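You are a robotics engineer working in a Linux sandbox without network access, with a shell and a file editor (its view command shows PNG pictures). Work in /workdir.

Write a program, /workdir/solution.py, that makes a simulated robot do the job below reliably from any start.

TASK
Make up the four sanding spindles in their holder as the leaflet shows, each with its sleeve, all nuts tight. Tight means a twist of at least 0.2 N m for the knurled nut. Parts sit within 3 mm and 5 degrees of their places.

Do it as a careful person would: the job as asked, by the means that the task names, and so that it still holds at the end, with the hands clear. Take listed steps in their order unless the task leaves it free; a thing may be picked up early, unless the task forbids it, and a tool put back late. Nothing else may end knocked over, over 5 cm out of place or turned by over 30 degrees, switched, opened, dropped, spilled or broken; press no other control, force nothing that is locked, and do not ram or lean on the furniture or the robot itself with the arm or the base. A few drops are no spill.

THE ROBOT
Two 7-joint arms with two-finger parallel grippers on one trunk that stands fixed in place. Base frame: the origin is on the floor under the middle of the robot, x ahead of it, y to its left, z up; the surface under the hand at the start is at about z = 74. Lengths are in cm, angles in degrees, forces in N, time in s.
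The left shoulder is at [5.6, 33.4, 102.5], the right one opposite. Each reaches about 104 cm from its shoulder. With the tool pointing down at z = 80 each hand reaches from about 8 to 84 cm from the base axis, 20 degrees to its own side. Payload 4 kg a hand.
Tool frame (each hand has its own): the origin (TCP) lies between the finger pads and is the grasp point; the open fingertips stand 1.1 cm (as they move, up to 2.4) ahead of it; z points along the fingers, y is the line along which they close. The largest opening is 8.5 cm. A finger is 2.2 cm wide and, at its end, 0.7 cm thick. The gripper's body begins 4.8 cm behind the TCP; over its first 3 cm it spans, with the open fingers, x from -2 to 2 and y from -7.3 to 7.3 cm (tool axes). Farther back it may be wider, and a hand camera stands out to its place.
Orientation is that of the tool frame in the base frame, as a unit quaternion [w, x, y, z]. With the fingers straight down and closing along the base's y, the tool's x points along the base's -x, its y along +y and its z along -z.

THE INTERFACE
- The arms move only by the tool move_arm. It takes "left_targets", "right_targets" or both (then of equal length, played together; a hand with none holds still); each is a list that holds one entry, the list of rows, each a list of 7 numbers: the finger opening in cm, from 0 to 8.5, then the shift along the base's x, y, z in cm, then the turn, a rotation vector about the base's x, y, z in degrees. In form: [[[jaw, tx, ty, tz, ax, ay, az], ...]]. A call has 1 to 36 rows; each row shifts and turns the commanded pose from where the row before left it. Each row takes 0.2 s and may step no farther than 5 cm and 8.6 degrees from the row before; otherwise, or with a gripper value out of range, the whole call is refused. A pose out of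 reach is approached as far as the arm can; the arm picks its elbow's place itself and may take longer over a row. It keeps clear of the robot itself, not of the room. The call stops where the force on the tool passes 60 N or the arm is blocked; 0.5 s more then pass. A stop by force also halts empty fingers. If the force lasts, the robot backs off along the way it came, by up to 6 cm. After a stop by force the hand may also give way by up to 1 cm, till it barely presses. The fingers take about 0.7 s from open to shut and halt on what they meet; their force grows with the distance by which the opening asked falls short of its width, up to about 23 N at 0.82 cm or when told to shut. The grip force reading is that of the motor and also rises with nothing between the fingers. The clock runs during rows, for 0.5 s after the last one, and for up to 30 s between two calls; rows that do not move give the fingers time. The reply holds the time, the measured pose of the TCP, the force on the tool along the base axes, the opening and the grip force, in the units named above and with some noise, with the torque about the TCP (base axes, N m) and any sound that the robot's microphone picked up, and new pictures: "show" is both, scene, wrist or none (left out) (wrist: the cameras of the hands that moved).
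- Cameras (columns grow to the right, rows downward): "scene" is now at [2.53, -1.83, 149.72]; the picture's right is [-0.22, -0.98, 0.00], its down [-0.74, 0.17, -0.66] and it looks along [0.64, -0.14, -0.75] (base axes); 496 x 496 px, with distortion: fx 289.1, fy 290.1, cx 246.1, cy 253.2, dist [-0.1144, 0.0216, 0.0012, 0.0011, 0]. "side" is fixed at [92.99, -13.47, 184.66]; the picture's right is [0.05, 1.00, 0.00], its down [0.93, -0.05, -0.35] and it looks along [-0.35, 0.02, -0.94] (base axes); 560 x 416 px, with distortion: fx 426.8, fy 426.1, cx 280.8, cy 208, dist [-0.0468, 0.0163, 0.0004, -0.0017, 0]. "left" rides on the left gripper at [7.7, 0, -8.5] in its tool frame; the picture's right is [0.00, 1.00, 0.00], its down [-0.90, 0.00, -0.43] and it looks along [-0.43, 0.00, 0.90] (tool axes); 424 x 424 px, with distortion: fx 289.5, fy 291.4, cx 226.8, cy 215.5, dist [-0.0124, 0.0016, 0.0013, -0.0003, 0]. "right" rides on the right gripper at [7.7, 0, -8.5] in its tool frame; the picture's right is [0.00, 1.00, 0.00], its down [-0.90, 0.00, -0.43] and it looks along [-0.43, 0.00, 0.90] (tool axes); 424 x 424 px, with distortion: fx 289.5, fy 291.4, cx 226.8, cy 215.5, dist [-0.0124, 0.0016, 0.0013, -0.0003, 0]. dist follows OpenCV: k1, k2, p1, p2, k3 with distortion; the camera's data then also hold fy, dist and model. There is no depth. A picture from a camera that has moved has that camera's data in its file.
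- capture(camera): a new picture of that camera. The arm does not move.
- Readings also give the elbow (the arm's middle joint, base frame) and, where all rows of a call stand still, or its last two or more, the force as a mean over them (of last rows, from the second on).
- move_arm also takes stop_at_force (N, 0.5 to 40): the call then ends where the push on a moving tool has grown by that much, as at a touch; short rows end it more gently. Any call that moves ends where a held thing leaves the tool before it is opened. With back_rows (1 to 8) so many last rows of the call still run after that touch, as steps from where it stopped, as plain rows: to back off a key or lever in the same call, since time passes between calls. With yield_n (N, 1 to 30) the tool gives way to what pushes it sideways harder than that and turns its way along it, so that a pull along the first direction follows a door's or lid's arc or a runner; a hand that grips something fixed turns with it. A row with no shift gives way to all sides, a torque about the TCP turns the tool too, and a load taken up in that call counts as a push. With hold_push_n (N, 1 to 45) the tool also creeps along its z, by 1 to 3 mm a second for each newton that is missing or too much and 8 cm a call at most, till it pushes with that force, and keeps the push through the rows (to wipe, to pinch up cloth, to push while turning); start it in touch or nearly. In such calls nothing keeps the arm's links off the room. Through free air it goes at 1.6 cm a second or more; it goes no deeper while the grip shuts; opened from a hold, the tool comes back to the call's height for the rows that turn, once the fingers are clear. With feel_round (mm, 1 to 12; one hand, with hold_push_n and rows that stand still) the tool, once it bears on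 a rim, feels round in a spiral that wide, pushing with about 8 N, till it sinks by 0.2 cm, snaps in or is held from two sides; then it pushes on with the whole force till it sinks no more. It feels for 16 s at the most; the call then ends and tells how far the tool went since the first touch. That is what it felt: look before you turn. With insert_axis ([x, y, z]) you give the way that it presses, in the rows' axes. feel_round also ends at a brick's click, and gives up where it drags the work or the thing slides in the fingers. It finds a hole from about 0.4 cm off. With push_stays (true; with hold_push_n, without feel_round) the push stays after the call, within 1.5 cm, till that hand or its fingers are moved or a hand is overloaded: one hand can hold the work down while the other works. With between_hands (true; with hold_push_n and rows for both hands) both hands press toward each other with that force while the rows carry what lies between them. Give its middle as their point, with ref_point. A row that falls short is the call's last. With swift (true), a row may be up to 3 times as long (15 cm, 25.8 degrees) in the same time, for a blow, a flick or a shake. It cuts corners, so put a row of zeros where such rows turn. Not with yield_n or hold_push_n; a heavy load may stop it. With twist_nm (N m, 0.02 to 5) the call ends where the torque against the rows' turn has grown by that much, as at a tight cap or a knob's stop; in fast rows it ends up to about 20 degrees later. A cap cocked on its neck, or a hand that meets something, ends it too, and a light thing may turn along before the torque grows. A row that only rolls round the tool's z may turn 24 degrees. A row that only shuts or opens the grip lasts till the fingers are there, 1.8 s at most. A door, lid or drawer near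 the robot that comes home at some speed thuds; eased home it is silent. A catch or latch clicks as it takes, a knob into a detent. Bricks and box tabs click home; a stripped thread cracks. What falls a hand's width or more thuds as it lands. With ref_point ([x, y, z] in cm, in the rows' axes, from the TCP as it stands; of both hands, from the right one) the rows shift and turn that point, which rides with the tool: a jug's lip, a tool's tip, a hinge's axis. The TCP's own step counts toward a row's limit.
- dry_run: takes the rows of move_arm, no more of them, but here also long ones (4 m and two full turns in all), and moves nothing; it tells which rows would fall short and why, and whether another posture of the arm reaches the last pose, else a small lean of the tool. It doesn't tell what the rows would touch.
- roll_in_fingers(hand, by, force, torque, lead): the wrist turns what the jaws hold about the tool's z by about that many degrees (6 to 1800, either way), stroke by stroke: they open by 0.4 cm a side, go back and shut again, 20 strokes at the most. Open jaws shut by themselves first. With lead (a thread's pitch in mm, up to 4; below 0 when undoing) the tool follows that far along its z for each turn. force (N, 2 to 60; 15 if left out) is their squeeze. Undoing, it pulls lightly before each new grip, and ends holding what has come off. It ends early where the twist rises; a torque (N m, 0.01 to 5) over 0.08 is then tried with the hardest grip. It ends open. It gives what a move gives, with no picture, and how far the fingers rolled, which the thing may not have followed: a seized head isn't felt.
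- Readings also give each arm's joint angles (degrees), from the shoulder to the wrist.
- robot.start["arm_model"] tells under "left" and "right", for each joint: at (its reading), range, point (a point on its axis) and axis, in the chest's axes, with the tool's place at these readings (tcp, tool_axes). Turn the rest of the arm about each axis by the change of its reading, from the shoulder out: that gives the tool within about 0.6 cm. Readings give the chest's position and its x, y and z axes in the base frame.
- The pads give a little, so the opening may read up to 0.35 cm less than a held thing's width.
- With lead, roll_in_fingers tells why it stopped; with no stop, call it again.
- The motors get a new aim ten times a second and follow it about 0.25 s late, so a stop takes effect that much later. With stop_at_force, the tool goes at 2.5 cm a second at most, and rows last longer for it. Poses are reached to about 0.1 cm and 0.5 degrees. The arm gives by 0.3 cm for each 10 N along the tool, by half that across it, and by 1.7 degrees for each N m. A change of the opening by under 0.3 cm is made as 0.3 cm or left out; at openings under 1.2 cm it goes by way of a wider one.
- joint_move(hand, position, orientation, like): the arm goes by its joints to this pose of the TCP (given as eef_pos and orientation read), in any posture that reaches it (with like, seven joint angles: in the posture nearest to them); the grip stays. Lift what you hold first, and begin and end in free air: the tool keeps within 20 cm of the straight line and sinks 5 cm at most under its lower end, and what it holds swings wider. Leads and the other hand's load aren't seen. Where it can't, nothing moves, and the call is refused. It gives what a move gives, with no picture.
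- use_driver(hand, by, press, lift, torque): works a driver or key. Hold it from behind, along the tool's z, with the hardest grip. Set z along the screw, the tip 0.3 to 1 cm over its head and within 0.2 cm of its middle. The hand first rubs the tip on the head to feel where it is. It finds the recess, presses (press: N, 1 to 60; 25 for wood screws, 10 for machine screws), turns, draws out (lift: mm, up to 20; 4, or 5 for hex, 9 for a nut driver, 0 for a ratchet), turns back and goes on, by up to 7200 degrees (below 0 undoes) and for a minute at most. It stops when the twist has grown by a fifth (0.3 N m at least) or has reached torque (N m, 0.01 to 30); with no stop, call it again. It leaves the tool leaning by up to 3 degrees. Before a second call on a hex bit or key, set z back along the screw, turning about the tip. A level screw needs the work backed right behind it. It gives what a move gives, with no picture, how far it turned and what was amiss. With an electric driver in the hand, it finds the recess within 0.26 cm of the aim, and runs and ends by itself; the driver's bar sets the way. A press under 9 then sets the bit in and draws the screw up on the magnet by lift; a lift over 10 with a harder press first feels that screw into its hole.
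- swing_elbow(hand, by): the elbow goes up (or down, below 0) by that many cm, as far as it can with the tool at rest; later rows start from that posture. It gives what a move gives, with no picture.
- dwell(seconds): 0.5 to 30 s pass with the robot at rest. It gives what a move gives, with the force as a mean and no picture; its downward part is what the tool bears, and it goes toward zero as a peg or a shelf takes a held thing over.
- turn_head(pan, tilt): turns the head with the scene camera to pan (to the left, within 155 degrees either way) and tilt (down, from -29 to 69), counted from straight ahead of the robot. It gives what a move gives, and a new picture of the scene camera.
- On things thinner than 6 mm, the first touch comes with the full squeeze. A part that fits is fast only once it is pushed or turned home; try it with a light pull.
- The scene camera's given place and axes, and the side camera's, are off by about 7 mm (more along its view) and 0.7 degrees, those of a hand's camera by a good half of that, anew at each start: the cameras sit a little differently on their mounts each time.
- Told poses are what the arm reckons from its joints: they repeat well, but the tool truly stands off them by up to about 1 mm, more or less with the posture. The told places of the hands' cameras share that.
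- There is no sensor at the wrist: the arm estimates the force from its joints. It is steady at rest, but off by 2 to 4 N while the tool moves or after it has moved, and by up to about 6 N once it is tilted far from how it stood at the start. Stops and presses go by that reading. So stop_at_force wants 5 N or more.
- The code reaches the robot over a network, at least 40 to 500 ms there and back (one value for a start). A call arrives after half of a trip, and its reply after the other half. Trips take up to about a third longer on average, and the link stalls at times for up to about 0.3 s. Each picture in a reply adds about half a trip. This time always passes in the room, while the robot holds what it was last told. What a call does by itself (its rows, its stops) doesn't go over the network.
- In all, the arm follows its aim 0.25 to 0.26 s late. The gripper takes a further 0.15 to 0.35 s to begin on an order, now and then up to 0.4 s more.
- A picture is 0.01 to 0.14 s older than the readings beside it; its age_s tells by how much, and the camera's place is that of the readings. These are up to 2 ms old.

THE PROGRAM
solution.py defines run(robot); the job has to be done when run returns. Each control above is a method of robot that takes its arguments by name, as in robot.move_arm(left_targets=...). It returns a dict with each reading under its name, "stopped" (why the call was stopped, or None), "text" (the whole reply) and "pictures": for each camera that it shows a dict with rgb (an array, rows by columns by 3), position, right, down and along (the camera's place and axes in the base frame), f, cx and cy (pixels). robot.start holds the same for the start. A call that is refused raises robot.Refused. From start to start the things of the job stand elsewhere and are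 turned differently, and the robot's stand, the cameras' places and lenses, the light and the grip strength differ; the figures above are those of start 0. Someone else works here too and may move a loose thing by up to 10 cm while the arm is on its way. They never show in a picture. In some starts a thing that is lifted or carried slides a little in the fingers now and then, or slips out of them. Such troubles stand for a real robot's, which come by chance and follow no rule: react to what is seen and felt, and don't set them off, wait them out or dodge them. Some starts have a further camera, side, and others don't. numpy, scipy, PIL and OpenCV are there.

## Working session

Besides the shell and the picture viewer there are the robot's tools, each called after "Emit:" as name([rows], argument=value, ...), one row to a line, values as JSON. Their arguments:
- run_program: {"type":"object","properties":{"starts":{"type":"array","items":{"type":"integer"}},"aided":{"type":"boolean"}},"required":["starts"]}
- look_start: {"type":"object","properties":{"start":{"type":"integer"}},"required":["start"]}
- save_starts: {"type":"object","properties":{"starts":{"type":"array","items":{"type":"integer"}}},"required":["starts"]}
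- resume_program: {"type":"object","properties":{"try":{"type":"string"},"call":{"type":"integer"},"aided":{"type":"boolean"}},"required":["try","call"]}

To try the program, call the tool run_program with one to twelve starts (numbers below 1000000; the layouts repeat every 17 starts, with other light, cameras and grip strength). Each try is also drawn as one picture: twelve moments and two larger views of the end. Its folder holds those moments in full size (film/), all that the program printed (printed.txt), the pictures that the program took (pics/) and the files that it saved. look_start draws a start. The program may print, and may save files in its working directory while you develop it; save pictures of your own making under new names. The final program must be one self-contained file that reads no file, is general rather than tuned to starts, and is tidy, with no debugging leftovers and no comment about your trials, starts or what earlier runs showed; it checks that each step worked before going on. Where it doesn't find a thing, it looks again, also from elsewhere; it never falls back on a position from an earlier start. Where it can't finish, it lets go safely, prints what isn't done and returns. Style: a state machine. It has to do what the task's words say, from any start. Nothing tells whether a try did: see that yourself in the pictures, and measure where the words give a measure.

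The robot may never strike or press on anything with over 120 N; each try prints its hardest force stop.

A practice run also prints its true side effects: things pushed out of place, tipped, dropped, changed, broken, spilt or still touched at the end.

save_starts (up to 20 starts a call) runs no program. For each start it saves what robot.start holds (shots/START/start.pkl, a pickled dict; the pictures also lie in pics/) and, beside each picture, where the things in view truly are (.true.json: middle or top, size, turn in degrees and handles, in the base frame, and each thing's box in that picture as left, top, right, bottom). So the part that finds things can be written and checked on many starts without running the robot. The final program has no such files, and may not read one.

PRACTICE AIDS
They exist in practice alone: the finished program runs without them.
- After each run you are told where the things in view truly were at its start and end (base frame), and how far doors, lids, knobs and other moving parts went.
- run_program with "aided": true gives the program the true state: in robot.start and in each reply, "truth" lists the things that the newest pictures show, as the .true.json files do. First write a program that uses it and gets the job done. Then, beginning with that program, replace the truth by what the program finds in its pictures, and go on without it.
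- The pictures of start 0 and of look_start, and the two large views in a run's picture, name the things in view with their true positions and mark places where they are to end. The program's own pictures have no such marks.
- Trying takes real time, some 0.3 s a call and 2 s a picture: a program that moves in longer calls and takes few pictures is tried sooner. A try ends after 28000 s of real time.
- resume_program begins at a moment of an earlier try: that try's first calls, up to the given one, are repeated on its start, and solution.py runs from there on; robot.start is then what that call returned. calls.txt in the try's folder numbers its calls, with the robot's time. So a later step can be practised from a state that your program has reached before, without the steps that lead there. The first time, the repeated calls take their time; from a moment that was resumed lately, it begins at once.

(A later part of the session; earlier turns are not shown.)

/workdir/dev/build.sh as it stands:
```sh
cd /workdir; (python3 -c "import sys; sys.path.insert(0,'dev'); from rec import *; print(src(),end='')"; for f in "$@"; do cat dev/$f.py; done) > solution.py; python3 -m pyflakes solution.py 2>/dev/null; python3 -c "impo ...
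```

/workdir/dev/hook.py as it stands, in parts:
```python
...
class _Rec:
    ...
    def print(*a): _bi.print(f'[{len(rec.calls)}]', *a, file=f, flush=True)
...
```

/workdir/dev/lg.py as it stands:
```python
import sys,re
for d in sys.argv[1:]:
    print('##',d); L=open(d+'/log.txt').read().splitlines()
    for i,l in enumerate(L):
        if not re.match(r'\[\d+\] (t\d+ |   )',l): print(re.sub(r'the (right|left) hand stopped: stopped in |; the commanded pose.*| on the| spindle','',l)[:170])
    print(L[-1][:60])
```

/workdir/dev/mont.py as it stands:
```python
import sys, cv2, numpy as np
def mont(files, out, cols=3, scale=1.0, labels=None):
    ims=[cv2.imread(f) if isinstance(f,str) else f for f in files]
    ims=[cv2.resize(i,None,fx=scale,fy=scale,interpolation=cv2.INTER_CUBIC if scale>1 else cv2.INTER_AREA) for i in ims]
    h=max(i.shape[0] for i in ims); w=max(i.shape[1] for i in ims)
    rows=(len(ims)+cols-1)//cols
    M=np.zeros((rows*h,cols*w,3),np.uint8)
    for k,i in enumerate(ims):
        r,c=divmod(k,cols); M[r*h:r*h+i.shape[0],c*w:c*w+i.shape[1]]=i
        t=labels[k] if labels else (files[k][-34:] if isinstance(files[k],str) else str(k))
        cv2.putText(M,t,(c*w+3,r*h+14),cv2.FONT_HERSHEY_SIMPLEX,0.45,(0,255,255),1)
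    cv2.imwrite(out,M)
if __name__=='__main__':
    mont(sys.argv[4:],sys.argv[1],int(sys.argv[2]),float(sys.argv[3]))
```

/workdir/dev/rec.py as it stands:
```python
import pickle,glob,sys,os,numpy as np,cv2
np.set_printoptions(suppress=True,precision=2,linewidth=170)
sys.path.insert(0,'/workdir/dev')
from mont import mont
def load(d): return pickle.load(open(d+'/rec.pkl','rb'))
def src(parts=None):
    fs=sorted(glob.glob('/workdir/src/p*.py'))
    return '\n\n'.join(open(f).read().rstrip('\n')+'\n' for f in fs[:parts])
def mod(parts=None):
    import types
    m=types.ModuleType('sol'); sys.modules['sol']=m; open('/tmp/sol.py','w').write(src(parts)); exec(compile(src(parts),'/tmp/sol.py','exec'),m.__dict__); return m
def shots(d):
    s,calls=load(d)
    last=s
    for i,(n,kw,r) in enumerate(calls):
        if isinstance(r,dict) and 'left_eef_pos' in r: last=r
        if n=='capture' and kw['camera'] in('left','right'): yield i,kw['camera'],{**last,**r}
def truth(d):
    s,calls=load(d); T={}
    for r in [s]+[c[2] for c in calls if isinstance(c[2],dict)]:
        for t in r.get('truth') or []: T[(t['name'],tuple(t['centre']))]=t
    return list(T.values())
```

```bash
cd /workdir; ls runs | tail -5; python3 dev/lg.py runs/023* | cut -c1-150
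```

```text
022_start61
023_start51
023_start53
023_start57
023_start58
## runs/023_start51
[88] small drum small: row 6 (right hand): the held thing left the tool
[137] medium drum medium: row 6 (right hand): the held thing left the tool
[289] medium sleeve medium: row 7 (right hand): the held thing left the tool
[411] small washer small: DROP over [14.7 -1.2 13.9] -> [12.8 -7.3  0.1] tilt 180
[439] small washer small: DROP over [-0.6  1.3 13.8] -> [-0.6  2.1  2.9] tilt 0
[474] small washer small: something is in the fingers' way
[487] small washer small: the part is not as it was seen
[499] small washer small: the part is not as it was seen
[529] small washer small: the part is not as it was seen
[542] small washer small: the part is not as it was seen
[555] small washer small: the part is not as it was seen
[567] small washer small: the part is not as it was seen
[586] small washer small: the fingers shut to 0.00 cm, not part
[599] small washer small: the part is not as it was seen
[611] small washer small: the part is not as it was seen
[622] small washer small: the part is not as it was seen
[655] small washer small: the part is not as it was seen
[670] small washer small: the part is not as it was seen
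[685] small washer small: the part is not as it was seen
[729] medium washer medium: DROP over [14.1 -4.3 12.9] -> [14.1 -7.7  0.1] tilt 180
[763] medium washer medium: DROP over [13.1  0.  11.9] -> [10.8  0.5  2.9] tilt 0
[789] medium washer medium: the part does not sit in the fingers as it should
[793] medium washer medium: row 5 (right hand): the held thing left the tool
[819] medium washer medium: DROP over [ 4.6  3.6 12. ] -> [4.5 3.6 2.9] tilt 0
[888] large washer large: row 5 (left hand): the held thing left the tool
[914] large washer large: row 7 (left hand): the held thing left the tool
[969] large washer large: DROP over [10.4 -1.  12.2] -> [ 9.3 -0.3  5.1] tilt 70
[1019] large washer large: found no such part within reach
[1033] nut thin: row 10 (right hand): the held thing left the tool
[1068] nut thin: DROP over [ 3.4 -2.1 11.3] -> [ 3.4 -2.3  3.5] tilt 0
[1178] nut medium: the part is not as it was seen
[1223] nut medium: DROP over [ 3.6 -2.8 11.7] -> [ 3.4 -2.2  3.5] tilt 0
[1247] nut medium: DROP over [17.8 -0.1 11.4] -> [18.6 -0.2  3.5] tilt 180
[1388] Not done: small washer small; large washer large; nut small; nut large
[1390] t2739 finish right [ 32.94 -55.95 102.02] F[2.6, 1.0,
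## runs/023_start53
[362] small washer small: DROP over [18.  -4.4 13.2] -> [ 16.9 -11.6   0.1] tilt 180
[388] small washer small: DROP over [26.4 -3.3 10.6] -> [26.4 -3.2  2.9] tilt 180
[400] small washer small: the part is not as it was seen
[440] small washer small: DROP over [27.4 -4.2 11.5] -> [27.3 -4.1  2.9] tilt 180
[451] small washer small: something is in the fingers' way
[459] small washer small: the part is not as it was seen
[475] small washer small: something is in the fingers' way
[577] medium washer medium: DROP over [16.  -3.8 13.3] -> [16.5 -6.7  0.1] tilt 0
[612] medium washer medium: DROP over [ 1.6  0.5 13. ] -> [3.6 1.1 2.9] tilt 180
[631] medium washer medium: the fingers shut to 0.00 cm, not part
[638] medium washer medium: the part is not as it was seen
[691] medium washer medium: DROP over [12.6 -3.1 13.1] -> [12.2 -7.1  0.1] tilt 0
[794] large washer large: DROP over [13.4  0.8 10.9] -> [10.9  3.   2.9] tilt 180
[840] large washer large: DROP over [21.3 -0.1 11. ] -> [19.1  3.   2.9] tilt 180
[893] large washer large: DROP over [-16.1   1.3   6.5] -> [-15.8   1.3   0.8] tilt 163
[918] large washer large: the fingers shut to 0.00 cm, not part
[925] large washer large: the part is not as it was seen
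[983] nut thin: DROP over [26.3  4.8 13.1] -> [27.2 14.5  0.7] tilt 0
[1012] nut thin: DROP over [ 9.5  4.9 12.8] -> [ 9.1 16.9  0.7] tilt 0
[1165] nut small: DROP over [12.8 -1.1 13.1] -> [ 9.1 16.9  0.7] tilt 0
[1176] nut small: the part is not as it was seen
[1216] nut small: DROP over [22.2 -0.8 10.9] -> [22.1 -0.8  9.2] tilt 0
[1229] nut small: something is in the fingers' way
[1237] nut small: the part is not as it was seen
[1258] nut small: the part does not sit in the fingers as it should
[1372] nut medium: the fingers shut to 0.00 cm, not part
[1379] nut medium: the part is not as it was seen
[1416] nut medium: the part is not as it was seen
[1511] nut medium: DROP over [ 1.1 -3.9 12.1] -> [ 0.9 -4.   3.5] tilt 0
[1529] nut medium: the part is not as it was seen
[1572] nut medium: DROP over [18.1 -2.   8.9] -> [18.  -2.   3.5] tilt 0
[1594] nut medium: the part is not as it was seen
[1603] nut medium: something is in the fingers' way
[1620] nut medium: the part is not as it was seen
[1639] nut medium: the part is not as it was seen
[1654] nut medium: the part is not as it was seen
[1666] nut medium: the part is not as it was seen
[1680] nut medium: the part is not as it was seen
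[1691] nut medium: the part is not as it was seen
[1710] nut medium: the part is not as it was seen
[1725] nut medium: the part is not as it was seen
[1737] nut medium: the part is not as it was seen
[1749] nut medium: the part is not as it was seen
[1763] nut medium: the part is not as it was seen
[1777] nut medium: the part is not as it was seen
[1817] nut large: found no such part within reach
[1817] Not done: nut medium; nut large
[1818] t3306 finish right [ 32.93 -56.05 101.85] F[0.3, 0.7,
## runs/023_start57
[345] small washer small: DROP over [24.8  4.2 13.3] -> [24.6 11.6  0.1] tilt 180
[371] small washer small: DROP over [ 8.4  3.8 13.5] -> [8.2 3.9 2.9] tilt 180
[383] small washer small: the part is not as it was seen
[396] small washer small: the part is not as it was seen
[406] small washer small: the part is not as it was seen
[423] small washer small: the fingers shut to 0.00 cm, not part
[441] small washer small: the fingers shut to 0.00 cm, not part
[455] small washer small: the part is not as it was seen
[467] small washer small: the part is not as it was seen
[492] small washer small: DROP over [-2.8  3.4 13.4] -> [-2.6  3.6  2.9] tilt 180
[510] small washer small: the fingers shut to 0.00 cm, not part
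[514] small washer small: the part is not as it was seen
[554] small washer small: the fingers shut to 0.00 cm, not part
[570] small washer small: the part is not as it was seen
[665] medium washer medium: DROP over [22.1 -1.4 12. ] -> [22.  -1.4  8.3] tilt 4
[686] medium washer medium: row 9 (right hand): the held thing left the tool
[714] medium washer medium: DROP over [19.2 -4.4 11.9] -> [19.1 -8.6  0.1] tilt 180
[743] medium washer medium: DROP over [18.1  2.1 13.6] -> [20.9  9.   0.1] tilt 180
[775] medium washer medium: row 5 (right hand): the held thing left the tool
[849] large washer large: DROP over [12.4 -1.6 13.2] -> [ 7.9 -6.9  0.1] tilt 180
[878] large washer large: DROP over [17.9 -0.2 12.4] -> [20.4 -0.9  5.2] tilt 79
[937] large washer large: found no such part within reach
[956] nut thin: DROP over [12.1 -0.9 13.3] -> [  5.7 -11.7   0.7] tilt 0
[984] nut thin: DROP over [4.7 5.1 8. ] -> [3.6 5.9 1.4] tilt 90
[1136] nut small: DROP over [19.9 -3.2 12.3] -> [19.4 -3.5  3.5] tilt 0
[1150] nut small: the part is not as it was seen
[1157] nut small: the part is not as it was seen
[1179] nut small: the part does not sit in the fingers as it should
[1190] nut small: the part is not as it was seen
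[1202] nut small: the part is not as it was seen
[1219] nut small: the part is not as it was seen
[1233] nut small: the part is not as it was seen
[1244] nut small: the part is not as it was seen
[1256] nut small: the part is not as it was seen
[1274] nut small: the part is not as it was seen
[1289] nut small: the part is not as it was seen
[1300] nut small: the part is not as it was seen
[1312] nut small: the part is not as it was seen
[1330] nut small: the part is not as it was seen
[1372] nut medium: DROP over [ 7.5  3.6 13. ] -> [7.5 3.7 3.5] tilt 0
[1382] nut medium: the part is not as it was seen
[1417] nut medium: DROP over [20.4 -2.2 13.7] -> [19.6 -2.9  5.6] tilt 94
[1426] nut medium: the part is not as it was seen
[1443] nut medium: the part is not as it was seen
[1456] nut medium: the part is not as it was seen
[1466] nut medium: the part is not as it was seen
[1484] nut medium: the part is not as it was seen
[1499] nut medium: the part is not as it was seen
[1519] nut medium: the part is not as it was seen
[1535] nut medium: the part is not as it was seen
[1546] nut medium: the part is not as it was seen
[1562] nut medium: the part is not as it was seen
[1582] nut medium: the part is not as it was seen
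[1597] nut medium: the part is not as it was seen
[1609] nut medium: the part is not as it was seen
[1628] nut medium: the part is not as it was seen
[1629] Not done: large washer large; nut small; nut medium; nut large
[1632] t3151 finish left [ 38.01  24.96 102.1 ] F[0.0, -3.1,
## runs/023_start58
[326] small washer small: DROP over [22.1  3.3 10.6] -> [21.5  3.9  2.9] tilt 180
[371] small washer small: DROP over [22.1 -5.2 11.7] -> [22.  -5.7  0.1] tilt 0
[384] small washer small: the part is not as it was seen
[389] small washer small: the part is not as it was seen
[401] small washer small: something is in the fingers' way
[420] small washer small: the part is not as it was seen
[434] small washer small: the part is not as it was seen
[450] small washer small: the part is not as it was seen
[469] small washer small: the part is not as it was seen
[484] small washer small: the part is not as it was seen
[497] small washer small: the part is not as it was seen
[511] small washer small: the part is not as it was seen
[526] small washer small: the part is not as it was seen
[540] small washer small: the part is not as it was seen
[555] small washer small: the part is not as it was seen
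[573] small washer small: the part is not as it was seen
[619] medium washer medium: DROP over [-12.6   3.2   8.3] -> [-12.8   3.1   1.1] tilt 0
[673] medium washer medium: DROP over [13.1  4.4 12.1] -> [13.1 10.   0.1] tilt 180
[706] medium washer medium: DROP over [-1.  -1.6 11.4] -> [-2.4 -3.5  2.9] tilt 0
[728] medium washer medium: the fingers shut to 0.00 cm, not part
[735] medium washer medium: the part is not as it was seen
[829] large washer large: row 8 (right hand): the held thing left the tool
[855] large washer large: DROP over [-1.3  1.3 12.8] -> [-2.7  2.7  2.9] tilt 180
[901] large washer large: DROP over [-11.7   1.4   5.1] -> [-11.8   0.2   1. ] tilt 158
[990] nut thin: DROP over [14.7 -0.2 11.9] -> [ 5.2 -9.4  0.7] tilt 180
[1003] nut thin: the part is not as it was seen
[1018] nut thin: row 10 (right hand): the held thing left the tool
[1087] nut thin: DROP over [ 2.1  3.2 11.4] -> [2.1 3.1 3.5] tilt 0
[1269] nut medium: row 5 (left hand): the held thing left the tool
[1295] nut medium: DROP over [ 6.6  0.7 13. ] -> [2.1 3.1 3.5] tilt 0
[1344] nut medium: DROP over [19.1 -0.9 13.1] -> [18.8 -0.9  3.5] tilt 0
[1356] nut medium: the part is not as it was seen
[1376] nut medium: row 6 (left hand): the held thing left the tool
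[1390] nut medium: the part is not as it was seen
[1502] nut large: the part is not as it was seen
[1511] nut large: the part is not as it was seen
[1525] nut large: something is in the fingers' way
[1540] nut large: the part is not as it was seen
[1552] nut large: something is in the fingers' way
[1563] nut large: the part is not as it was seen
[1576] nut large: something is in the fingers' way
[1590] nut large: something is in the fingers' way
[1629] nut large: DROP over [ 9.2 -3.8 13.2] -> [18.8 -0.9  3.5] tilt 0
[1643] nut large: the part is not as it was seen
[1655] nut large: the part is not as it was seen
[1671] nut large: the part is not as it was seen
[1686] nut large: something is in the fingers' way
[1703] nut large: the part is not as it was seen
[1756] nut large: the part is not as it was seen
[1767] nut large: the part is not as it was seen
[1780] nut large: the part is not as it was seen
[1795] nut large: the part is not as it was seen
[1808] nut large: the part is not as it was seen
[1821] nut large: the part is not as it was seen
[1833] nut large: the part is not as it was seen
[1851] nut large: the part does not sit in the fingers as it should
[1884] nut large: DROP over [19.2 -1.9 11.7] -> [19.1 -0.2  4.2] tilt 90
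[1904] nut large: the part is not as it was seen
[1909] nut large: the part is not as it was seen
[1923] nut large: the part is not as it was seen
[1935] nut large: the part is not as it was seen
[1949] nut large: the part is not as it was seen
[1962] nut large: the part is not as it was seen
[1976] nut large: the part is not as it was seen
[1988] nut large: the part is not as it was seen
[2002] nut large: the part is not as it was seen
[2015] nut large: the part is not as it was seen
[2029] nut large: the part is not as it was seen
[2041] nut large: the part is not as it was seen
[2055] nut large: the part is not as it was seen
[2068] nut large: the part is not as it was seen
[2070] Not done: small washer small; nut small; nut large
[2071] t3646 finish right [ 33.05 -55.99 101.93] F[0.6, 1.4,
```

```bash
cd /workdir; sh dev/build.sh; cat > dev/sg.sh <<'E'
# sg.sh run_start lo hi : log lines between two call numbers
d=$(printf "/workdir/runs/%03d_start%s" ${1%_*} ${1#*_}); awk -v a=$2 -v b=$3 '{n=substr($1,2)+0} n>=a && n<=b' $d/log.txt | grep -v -E ' (search|recover) |choose (left|right) \[[^]]*\] F' | cut -c1-${4:-190}
E
sh dev/sg.sh 23_51 439 545; echo; sh dev/sg.sh 23_58 371 450
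```

```text
1721 solution.py
[439] small washer on the small spindle: DROP over [-0.6  1.3 13.8] -> [-0.6  2.1  2.9] tilt 0
[443]    sees []
[445]    sees ['[64.91 -1.48 76.96] t9 y79 P s1.00']
[447]    sees ['[64.95 -1.48 76.95] t5 y67 P s1.00']
[449]    sees []
[452]    sees []
[455]    sees []
[457]    sees []
[460]    sees []
[462]    sees ['[64.89 -1.33 76.95] t5 y67 P s0.93']
[467]    sees ['[64.98 -1.43 77.33] t4 y96 P s1.00']
[467] t808 choose right [64.98 -1.44 77.18] w175 l0 c4.7
[472]    sees ['[65.02 -1.43 77.33] t5 y-70 P s1.00']
[474]    sees ['[64.88 -1.47 76.94] t7 y-130 P s1.00']
[474] small washer on the small spindle: something is in the fingers' way
[478]    sees ['[64.92 -1.4  76.94] t7 y-130 P s0.93']
[480]    sees ['[64.92 -1.43 77.13] t11 y-123 P s1.00']
[482]    sees ['[64.96 -1.45 77.3 ] t14 y13 P s1.00']
[482] t842 choose left [64.92 -1.46 77.16] w224 l0 c5.1
[487]    sees ['[64.9  -1.5  77.13] t10 y-79 P s1.00']
[487] small washer on the small spindle: the part is not as it was seen
[493]    sees ['[65.01 -1.4  77.13] t10 y-79 P s0.95']
[495]    sees ['[64.97 -1.41 77.2 ] t18 y-22 P s1.00']
[497]    sees ['[64.99 -1.42 77.22] t8 y155 P s0.99']
[497] t879 choose right [65.01 -1.42 77.08] w36 l0 c9.0
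[499]    sees ['[64.96 -1.42 77.24] t11 y31 P s1.00']
[499] small washer on the small spindle: the part is not as it was seen
[503]    sees ['[65.   -1.51 77.24] t11 y31 P s0.95']
[505]    sees ['[64.92 -1.46 76.85] t12 y-157 P s1.00']
[507]    sees ['[64.96 -1.48 77.01] t10 y39 P s1.00']
[509]    sees []
[512]    sees []
[514]    sees []
[517]    sees []
[519]    sees []
[522]    sees ['[64.91 -1.38 77.01] t10 y39 P s0.94']
[527]    sees ['[64.96 -1.45 77.27] t4 y143 P s1.00', '[62.99 18.33 76.56] t71 y2 P s0.70']
[527] t948 choose left [62.85 18.32 76.51] w197 l0 c2.5
[529]    sees []
[529] small washer on the small spindle: the part is not as it was seen
[532]    sees []
[535]    sees []
[539]    sees []
[539] t968 choose left [64.97 -1.45 77.12] w65 l0 c7.1
[542]    sees []
[542] small washer on the small spindle: the part is not as it was seen

[371] small washer on the small spindle: DROP over [22.1 -5.2 11.7] -> [22.  -5.7  0.1] tilt 0
[376]    sees ['[ 57.14 -34.03  74.13] t0 y0 s0.85']
[378]    sees ['[ 57.15 -34.05  74.13] t0 y0 s0.96']
[380]    sees ['[ 57.13 -34.1   74.13] t0 y0 s0.84']
[380] t591 choose right [ 57.13 -34.1   73.98] w175 l0 c6.8
[382]    sees ['[ 57.12 -34.04  74.13] t0 y0 s1.00']
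[384]    sees []
[384] small washer on the small spindle: the part is not as it was seen
[386] t603 choose right [ 62.96 -42.14  74.28] w249 l0 c6.9
[389]    sees []
[389] small washer on the small spindle: the part is not as it was seen
[392]    sees ['[ 57.09 -33.94  74.13] t0 y0 s0.95']
[394]    sees []
[397]    sees ['[ 57.11 -34.11  74.48] t15 y-180 P s0.79']
[397] t617 choose right [ 57.15 -34.11  74.33] w179 l40 c8.6
[401]    sees ['[ 57.18 -34.07  74.97] t25 y167 P s0.80']
[401] small washer on the small spindle: something is in the fingers' way
[406]    sees ['[ 57.17 -34.04  74.13] t0 y0 s0.80']
[408]    sees ['[ 57.15 -34.05  74.18] t32 y-24 P s0.81']
[411]    sees ['[ 57.17 -34.04  74.35] t19 y53 P s0.86']
[413]    sees ['[ 57.14 -34.04  74.15] t25 y29 P s0.80']
[416]    sees ['[ 57.26 -34.01  74.43] t15 y-138 P s0.85']
[418]    sees ['[ 56.88 -34.17  74.4 ] t136 y22 P s0.79']
[418] t659 choose right [ 56.78 -34.21  74.51] w175 l5 c11.5
[420]    sees ['[ 57.17 -34.06  74.54] t21 y177 P s0.78']
[420] small washer on the small spindle: the part is not as it was seen
[424]    sees ['[ 57.16 -34.05  74.13] t0 y0 s0.80']
[426]    sees ['[ 57.14 -34.04  74.17] t33 y-19 P s0.84']
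[429]    sees ['[ 57.18 -34.07  74.28] t21 y-15 P s0.84']
[429] t680 choose right [ 57.12 -34.06  74.14] w176 l45 c15.4
[434]    sees ['[ 57.12 -34.06  74.38] t17 y-176 P s0.90']
[434] small washer on the small spindle: the part is not as it was seen
[439]    sees ['[ 57.13 -34.04  74.13] t0 y0 s0.83']
[441]    sees ['[ 57.13 -34.05  74.17] t30 y-26 P s0.82']
[444]    sees ['[ 57.16 -34.05  74.38] t21 y55 P s0.86']
[446]    sees ['[ 57.11 -34.02  74.13] t0 y0 s0.79']
[446] t712 choose right [ 57.11 -34.02  73.98] w185 l0 c15.0
[448]    sees ['[ 57.12 -34.03  74.13] t0 y0 s1.00']
[450]    sees []
[450] small washer on the small spindle: the part is not as it was seen
```

Emit:
run_program(starts=[101])

```text
start 101: the program ran to its end; ended at 1978 s after 926 calls; force stops 0; side effects: none; picture: runs/024_start101/film.png
truly, at the start (base frame, cm): thin sanding sleeve middle [60.0, 15.5, 76.5], turned 20.0 degrees; small sanding sleeve middle [70.2, -53.4, 76.5], turned -5.0 degrees; small rubber drum middle [46.1, -66.5, 76.5], turned 170.0 degrees; small washer middle [71.2, 13.6, 76.3], turned -81.0 degrees; medium sanding sleeve middle [79.1, -49.6, 76.5], turned 86.0 degrees; medium rubber drum middle [59.5, -51.4, 76.5], turned -95.0 degrees; medium washer middle [72.1, 7.9, 76.3], turned -81.0 degrees; large sanding sleeve middle [70.3, -42.0, 76.5], turned -18.0 degrees; large rubber drum middle [46.4, -34.1, 76.5], turned 82.0 degrees; large washer middle [70.2, 19.8, 76.3], turned -81.0 degrees; knurled nut middle [51.1, -0.7, 74.7], turned 63.0 degrees; knurled nut middle [56.3, -12.4, 74.7], turned -157.0 degrees; knurled nut middle [51.8, -23.5, 74.7], turned 159.0 degrees; knurled nut middle [73.4, -4.6, 74.7], turned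 -117.0 degrees
truly, at the end (base frame, cm): thin sanding sleeve middle [62.8, -12.0, 79.7], turned 54.0 degrees; small sanding sleeve middle [62.8, -18.9, 79.7], turned 87.0 degrees; small rubber drum middle [62.8, -19.0, 79.7], turned -80.0 degrees; small washer middle [62.8, -18.9, 82.3], turned -52.0 degrees; medium sanding sleeve middle [62.8, -27.0, 79.7], turned 149.0 degrees; medium rubber drum middle [62.8, -27.0, 79.7], turned -3.0 degrees; medium washer middle [62.8, -26.9, 82.3], turned -36.0 degrees; large sanding sleeve middle [62.8, -35.8, 79.7], turned 103.0 degrees; large rubber drum middle [62.9, -35.8, 79.7], turned 157.0 degrees; large washer middle [62.8, -35.7, 82.3], turned -49.0 degrees; knurled nut middle [62.8, -12.0, 83.0], turned 90.0 degrees; knurled nut middle [62.8, -27.0, 83.2], turned 78.0 degrees; knurled nut middle [62.8, -19.0, 83.2], turned 158.0 degrees; knurled nut middle [62.8, -35.8, 83.2], turned -139.0 degrees
All four spindles are made up; twists felt at the nuts: 0.38, 0.46, 0.41, 0.42 N m.
```

```bash
cd /workdir; cat > dev/pz.py <<'E'
# pz.py cols half scale run:call,... : crops around the tool's line of sight
from rec import *
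C={};ims=[];lab=[];hf=int(sys.argv[2])
for a in sys.argv[4:]:
    d,ns=a.split(':'); r,s=d.split('_'); d=f'/workdir/runs/{int(r):03d}_start{s}'
    if d not in C: C[d]=list(shots(d))
    for n in ns.split(','):
        i,h,r=[x for x in C[d] if x[0]<int(n)][-1]; ims.append(np.array(r['pictures'][h]['rgb'])[212-hf:212+hf,226-hf:226+hf,::-1].copy()); lab.append(f'{s}:{i+1} {h[0]}')
mont(ims,'/workdir/dev/m.png',int(sys.argv[1]),float(sys.argv[3]),lab)
E
python3 dev/pz.py 6 120 1.05 23_58:382,384,448,450 23_51:474,542,1000 23_57:383,396,406,1150,1190,1426,1443 23_53:1594,1620 23_58:1502,1511; sh dev/sg.sh 23_57 371 425;  sh dev/sg.sh 23_57 1136 1205
```

```text
[371] small washer on the small spindle: DROP over [ 8.4  3.8 13.5] -> [8.2 3.9 2.9] tilt 180
[375]    on spindle None
[377]    on spindle None
[379]    on spindle None
[379] t658 check right [ 62.81 -14.04  91.03] F[2.1, 1.0, 1.0]
[379] t658 choose right [ 62.93 -36.61  74.74] w264 l0 c5.5
[383]    sees []
[383] small washer on the small spindle: the part is not as it was seen
[386]    sees []
[388]    sees ['[ 66.69 -15.09  76.93] t8 y113 P s1.00']
[391]    sees []
[393]    sees ['[ 66.65 -15.27  77.05] t14 y101 P s0.92']
[393] t685 choose right [ 66.66 -15.31  76.91] w257 l0 c9.6
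[396]    sees ['[ 66.69 -15.29  77.03] t7 y-23 P s0.98']
[396] small washer on the small spindle: the part is not as it was seen
[399]    sees ['[ 66.68 -15.27  77.03] t7 y-23 P s1.00']
[401]    sees ['[ 66.65 -15.24  76.91] t7 y147 P s1.00', '[63.08 -1.33 75.3 ] t49 y87 P s0.71']
[404]    sees ['[ 66.67 -15.26  76.96] t6 y-124 P s1.00']
[404] t705 choose right [63.08 -1.44 75.2 ] w122 l0 c4.1
[406]    sees ['[ 66.69 -15.2   77.22] t9 y-79 P s1.00']
[406] small washer on the small spindle: the part is not as it was seen
[410]    sees ['[ 66.73 -15.22  77.22] t9 y-79 P s1.00']
[412]    sees ['[ 66.69 -15.34  76.87] t8 y-85 P s1.00']
[414]    sees ['[ 66.71 -15.28  77.07] t9 y-74 P s1.00']
[414] t727 choose right [ 66.71 -15.26  76.92] w72 l0 c8.8
[416]    sees ['[ 66.67 -15.24  77.04] t8 y-71 P s1.00']
[418]    sees ['[ 66.66 -15.19  77.21] t9 y-56 P s0.93']
[418] t737 approach right [ 66.65 -15.27  82.34] F[2.2, 0.0, 1.7]
[423] small washer on the small spindle: the fingers shut to 0.00 cm, not on the part
[1136] nut on the small spindle: DROP over [19.9 -3.2 12.3] -> [19.4 -3.5  3.5] tilt 0
[1141]    sees []
[1143]    sees ['[ 68.65 -10.66  75.32] t90 y1 s0.77', '[ 59.23 -26.4   77.48] t9 y19 P s1.00']
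[1146]    sees ['[ 59.26 -26.43  77.62] t8 y7 P s1.00']
[1146] t2194 choose right [ 59.16 -26.44  76.88] w180 l15 c6.6
[1148]    sees ['[ 59.28 -26.41  77.88] t9 y1 P s1.00', '[ 68.59 -10.89  75.69] t77 y-13 P s0.79']
[1150]    sees ['[ 59.13 -26.57  77.31] t29 y70 P s0.96']
[1150] nut on the small spindle: the part is not as it was seen
[1152] t2210 choose right [ 59.   -26.91  76.66] w100 l0 c6.7
[1155]    sees ['[ 59.25 -26.67  77.31] t29 y70 P s0.84']
[1157]    sees ['[ 59.41 -26.72  77.3 ] t46 y128 P s0.94']
[1157] nut on the small spindle: the part is not as it was seen
[1162]    sees []
[1164]    sees ['[ 68.66 -10.69  75.32] t90 y-0 s0.90', '[ 59.17 -26.44  77.19] t7 y19 P s1.00']
[1167]    sees ['[ 59.21 -26.52  77.51] t12 y33 P s1.00']
[1167] t2237 choose right [ 67.91 -10.69  75.32] w182 l0 c7.6
[1169]    sees ['[ 68.51 -10.68  75.32] t90 y-5 s0.85']
[1171]    sees ['[ 68.59 -10.7   75.32] t90 y-7 s0.93']
[1171] t2247 approach right [ 69.05 -10.46  81.66] F[4.9, 1.1, 2.6]
[1179] nut on the small spindle: the part does not sit in the fingers as it should
[1186]    let go at 0.02 F[2.7, 0.8, 2.5]
[1188] t2276 set_down right [49.53 -5.67 91.01] F[3.8, 1.1, 0.4]
[1188] t2276 choose right [48.37 -6.47 75.32] w180 l-30 c0.0
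[1190]    sees ['[48.77 -5.6  75.32] t90 y12 s1.00']
[1190] nut on the small spindle: the part is not as it was seen
[1193]    sees ['[48.77 -5.59 75.32] t90 y12 s1.00']
[1195]    sees ['[48.68 -5.6  75.32] t90 y13 s0.99']
[1197]    sees ['[ 59.19 -26.49  77.51] t12 y33 P s0.89', '[48.76 -5.48 75.99] t95 y11 P s0.96']
[1197] t2289 choose left [48.03 -5.62 76.06] w233 l0 c2.7
[1202]    sees ['[48.84 -5.56 75.32] t90 y15 s1.00']
[1202] nut on the small spindle: the part is not as it was seen
```

View /workdir/dev/m.png

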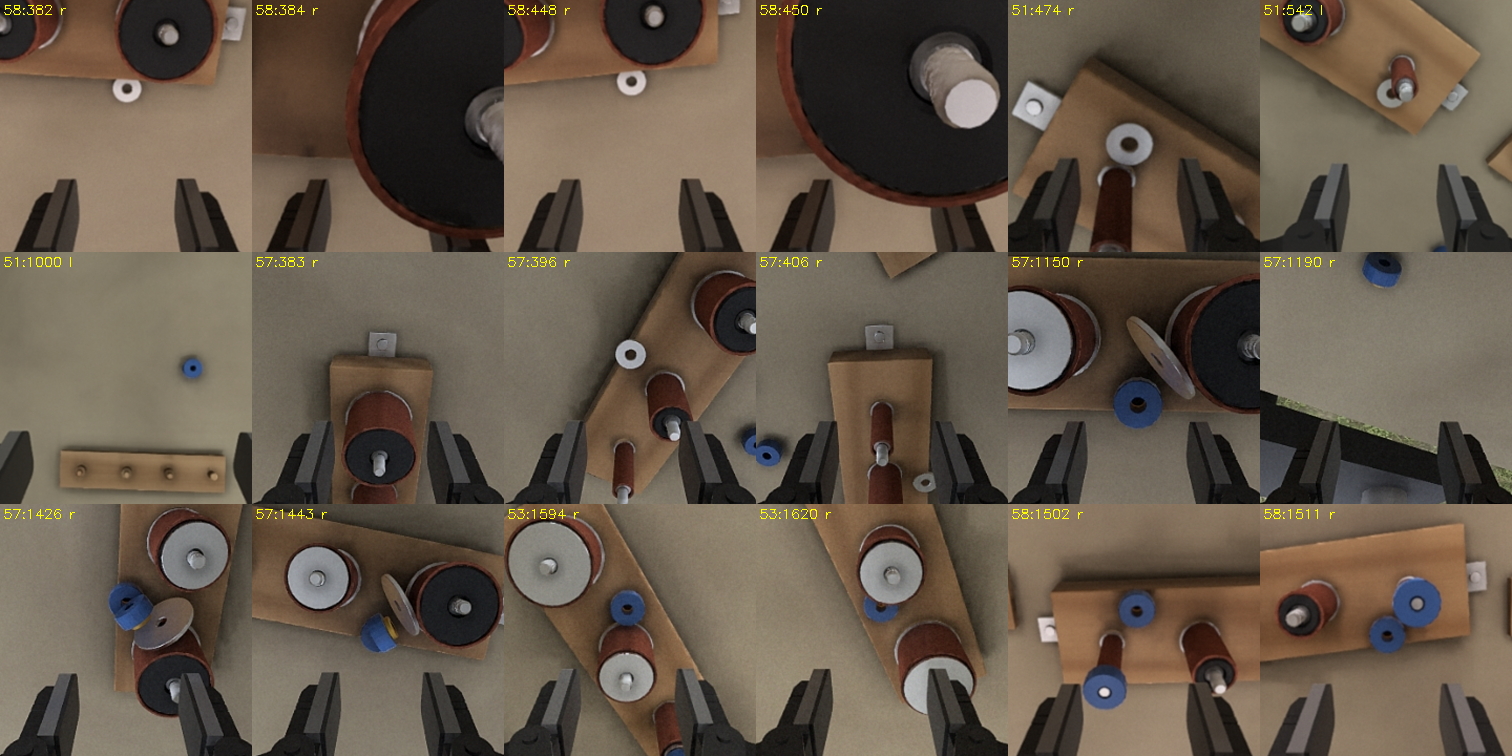

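```bash
cd /workdir; cat > /tmp/f.py <<'E'
import sys; sys.path.insert(0,'/workdir/dev')
from rec import *
for s in (57,58):
    st,calls=load(f'/workdir/runs/023_start{s}'); last=None
    for i,(n,kw,r) in enumerate(calls):
        if not isinstance(r,dict) or not r.get('truth') or i<950: continue
        now=sorted((tuple(np.round(t['centre']).astype(int).tolist()),t['tilt']//10*10) for t in r['truth'] if 'nut' in t['name'])
        snd=[l for l in r.get('text','').split('\n') if 'thud' in l]
        if snd or (s==58 and 1368<i<1380) : print(s,i+1,n,now,snd)
E
python3 /tmp/f.py | cut -c1-230; sh dev/sg.sh 23_58 1356 1392 150; sh dev/sg.sh 23_57 1330 1420 150 | grep -v sees
```

```text
57 957 move_arm [((36, 0, 75), 0), ((46, -107, 1), 90), ((51, -13, 75), 0), ((77, 26, 75), 0)] ['heard: thud, thud']
57 1134 move_arm [((44, -123, 1), 90), ((59, -26, 78), 0), ((63, -7, 83), 0), ((69, -11, 75), 90)] ['heard: thud']
57 1370 move_arm [((44, -123, 1), 90), ((59, -26, 78), 0), ((63, -7, 83), 0), ((66, -14, 78), 0)] ['heard: thud']
58 988 move_arm [((54, -17, 76), 150), ((73, 6, 75), 0), ((76, -11, 75), 0), ((76, -3, 75), 0)] ['heard: thud']
58 1018 move_arm [((53, -17, 75), 180), ((73, 6, 75), 0), ((76, -11, 75), 0), ((76, -3, 75), 0)] ['heard: thud']
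58 1269 move_arm [((49, -28, 75), 0), ((63, -12, 83), 0), ((66, -14, 78), 0), ((76, -3, 75), 0)] ['heard: thud']
58 1342 move_arm [((62, -31, 78), 0), ((63, -12, 83), 0), ((66, -14, 78), 0), ((82, -15, 75), 0)] ['heard: thud']
58 1370 move_arm [((62, -31, 78), 0), ((63, -12, 83), 0), ((66, -14, 78), 0), ((82, -15, 75), 0)] []
58 1371 move_arm [((62, -31, 78), 0), ((63, -12, 83), 0), ((66, -14, 78), 0), ((82, -15, 75), 0)] []
58 1372 move_arm [((62, -31, 78), 0), ((63, -12, 83), 0), ((66, -14, 78), 0), ((82, -15, 75), 0)] []
58 1373 capture [((62, -31, 78), 0), ((63, -12, 83), 0), ((66, -14, 78), 0), ((82, -15, 75), 0)] []
58 1374 move_arm [((62, -31, 78), 0), ((63, -12, 83), 0), ((66, -14, 78), 0), ((82, -15, 89), 0)] []
58 1375 move_arm [((62, -31, 78), 0), ((63, -12, 83), 0), ((66, -14, 78), 0), ((69, -7, 89), 10)] []
58 1376 move_arm [((53, -13, 76), 50), ((62, -31, 78), 0), ((63, -12, 83), 0), ((66, -14, 78), 0)] ['heard: thud']
58 1377 move_arm [((53, -15, 75), 0), ((62, -31, 78), 0), ((63, -12, 83), 0), ((66, -14, 78), 0)] []
58 1378 move_arm [((53, -15, 75), 0), ((62, -31, 78), 0), ((63, -12, 83), 0), ((66, -14, 78), 0)] []
58 1379 capture [((53, -15, 75), 0), ((62, -31, 78), 0), ((63, -12, 83), 0), ((66, -14, 78), 0)] []
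58 1380 move_arm [((53, -15, 75), 0), ((62, -31, 78), 0), ((63, -12, 83), 0), ((66, -14, 78), 0)] []
58 1627 move_arm [((59, 19, 76), 80), ((62, -31, 78), 0), ((63, -27, 83), 0), ((63, -12, 83), 0)] ['heard: thud']
58 1628 dwell [((13, 24, 1), 180), ((62, -31, 78), 0), ((63, -27, 83), 0), ((63, -12, 83), 0)] ['heard: thud']
58 1882 move_arm [((13, 24, 1), 180), ((62, -31, 78), 90), ((63, -27, 83), 0), ((63, -12, 83), 0)] ['heard: thud']
[1356]    sees ['[ 81.82 -14.66  74.73] t0 y0 s1.00']
[1356] nut on the medium spindle: the part is not as it was seen
[1357] t2349 choose left [ 81.82 -14.66  73.98] w205 l40 c4.6
[1363]    sees ['[ 81.73 -14.58  74.73] t0 y0 s1.00']
[1365]    sees ['[ 81.68 -14.54  74.73] t0 y0 s1.00']
[1365] t2363 approach left [ 80.82 -14.52  80.45] F[-0.1, -1.3, -0.2]
[1373] t2371 measure_held [ 81.7  -14.5   73.98] d[ 0.01 -0.05  0.01] tilt 0.0 g-0.01 s0.91 v0.66 o2.68 gf33.1
[1373] t2371 grasp left [ 80.7  -14.42  76.86] F[-1.5, 0.2, -0.1] foot 0.00
[1376] nut on the medium spindle: the left hand stopped: stopped in row 6 (left hand): the held thing left the tool; the commanded pose is now the mea
[1379]    sees ['[ 52.87 -14.42  75.33] t90 y105 s0.82', '[ 65.76 -13.86  77.88] t10 y62 P s0.80']
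[1382]    sees ['[ 52.8  -14.57  74.73] t0 y0 s0.99']
[1385]    sees ['[ 52.74 -14.61  74.96] t29 y51 P s1.00']
[1385] t2389 choose right [ 52.51 -14.89  74.3 ] w151 l0 c2.5
[1390]    sees ['[ 52.85 -14.63  74.73] t0 y0 s1.00']
[1390] nut on the medium spindle: the part is not as it was seen
[1330] nut on the small spindle: the part is not as it was seen
[1331] t2580 next_step ===== nut on the medium spindle
[1331] t2580 choose right [48.15 -5.78 75.32] w198 l-30 c2.5
[1339] t2596 approach right [50.37 -5.21 81.62] F[3.2, 2.5, 0.6]
[1347] t2608 measure_held [47.93 -5.81 75.32] d[-0.09  0.07  0.05] tilt 90.0 g-0.04 s0.89 v0.71 o2.72 gf44.8
[1347] t2608 grasp right [50.28 -5.34 76.73] F[5.2, 1.5, 2.6] foot 0.00
[1355]    let go at -0.09 F[4.8, 1.9, 4.2]
[1357] t2633 set_down right [ 49.04 -23.46  91.03] F[6.8, -0.2, 3.9]
[1357] t2633 choose right [ 48.93 -22.01  73.97] w165 l0 c0.0
[1362] t2641 approach right [ 48.95 -22.11  80.34] F[4.6, 1.1, 1.0]
[1366] t2647 measure_held [ 48.95 -22.13  73.97] d[-0.    0.05 -0.  ] tilt 0.0 g-0.01 s0.94 v0.64 o2.68 gf44.8
[1366] t2647 grasp right [ 48.94 -22.11  76.84] F[4.6, 2.2, 3.9] foot 0.00
[1372] nut on the medium spindle: DROP over [ 7.5  3.6 13. ] -> [7.5 3.7 3.5] tilt 0
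[1380] t2669 choose right [ 66.47 -14.47  76.82] w195 l0 c3.9
[1382] nut on the medium spindle: the part is not as it was seen
[1383] t2678 choose right [ 66.   -14.57  77.07] w189 l0 c5.8
[1387] t2682 approach right [ 66.3  -14.59  83.84] F[2.5, -0.2, 1.3]
[1393] t2692 measure_held [ 65.69 -14.64  76.55] d[-0.02  0.14 -0.  ] tilt 31.9 g0.04 s0.94 v0.60 o2.68 gf45.1
[1393] t2692 grasp right [ 66.08 -14.63  79.27] F[3.8, -1.3, -1.9] foot 1.87
[1400]    let go at 0.09 F[4.1, -1.6, 2.8]
[1402] t2710 set_down right [ 47.91 -26.31  90.99] F[4.6, -0.8, 1.6]
[1402] t2710 choose right [ 49.03 -26.12  73.97] w165 l0 c0.0
[1406] t2715 approach right [ 49.76 -25.92  80.37] F[1.5, 0.9, 3.0]
[1411] t2721 measure_held [ 49.89 -25.96  73.97] d[-0.02  0.03 -0.  ] tilt 0.0 g-0.01 s0.98 v0.61 o2.64 gf45.4
[1411] t2721 grasp right [ 49.86 -25.94  76.84] F[5.7, 1.2, 2.3] foot 0.00
[1417] nut on the medium spindle: DROP over [20.4 -2.2 13.7] -> [19.6 -2.9  5.6] tilt 94
[1420]    on spindle None
```

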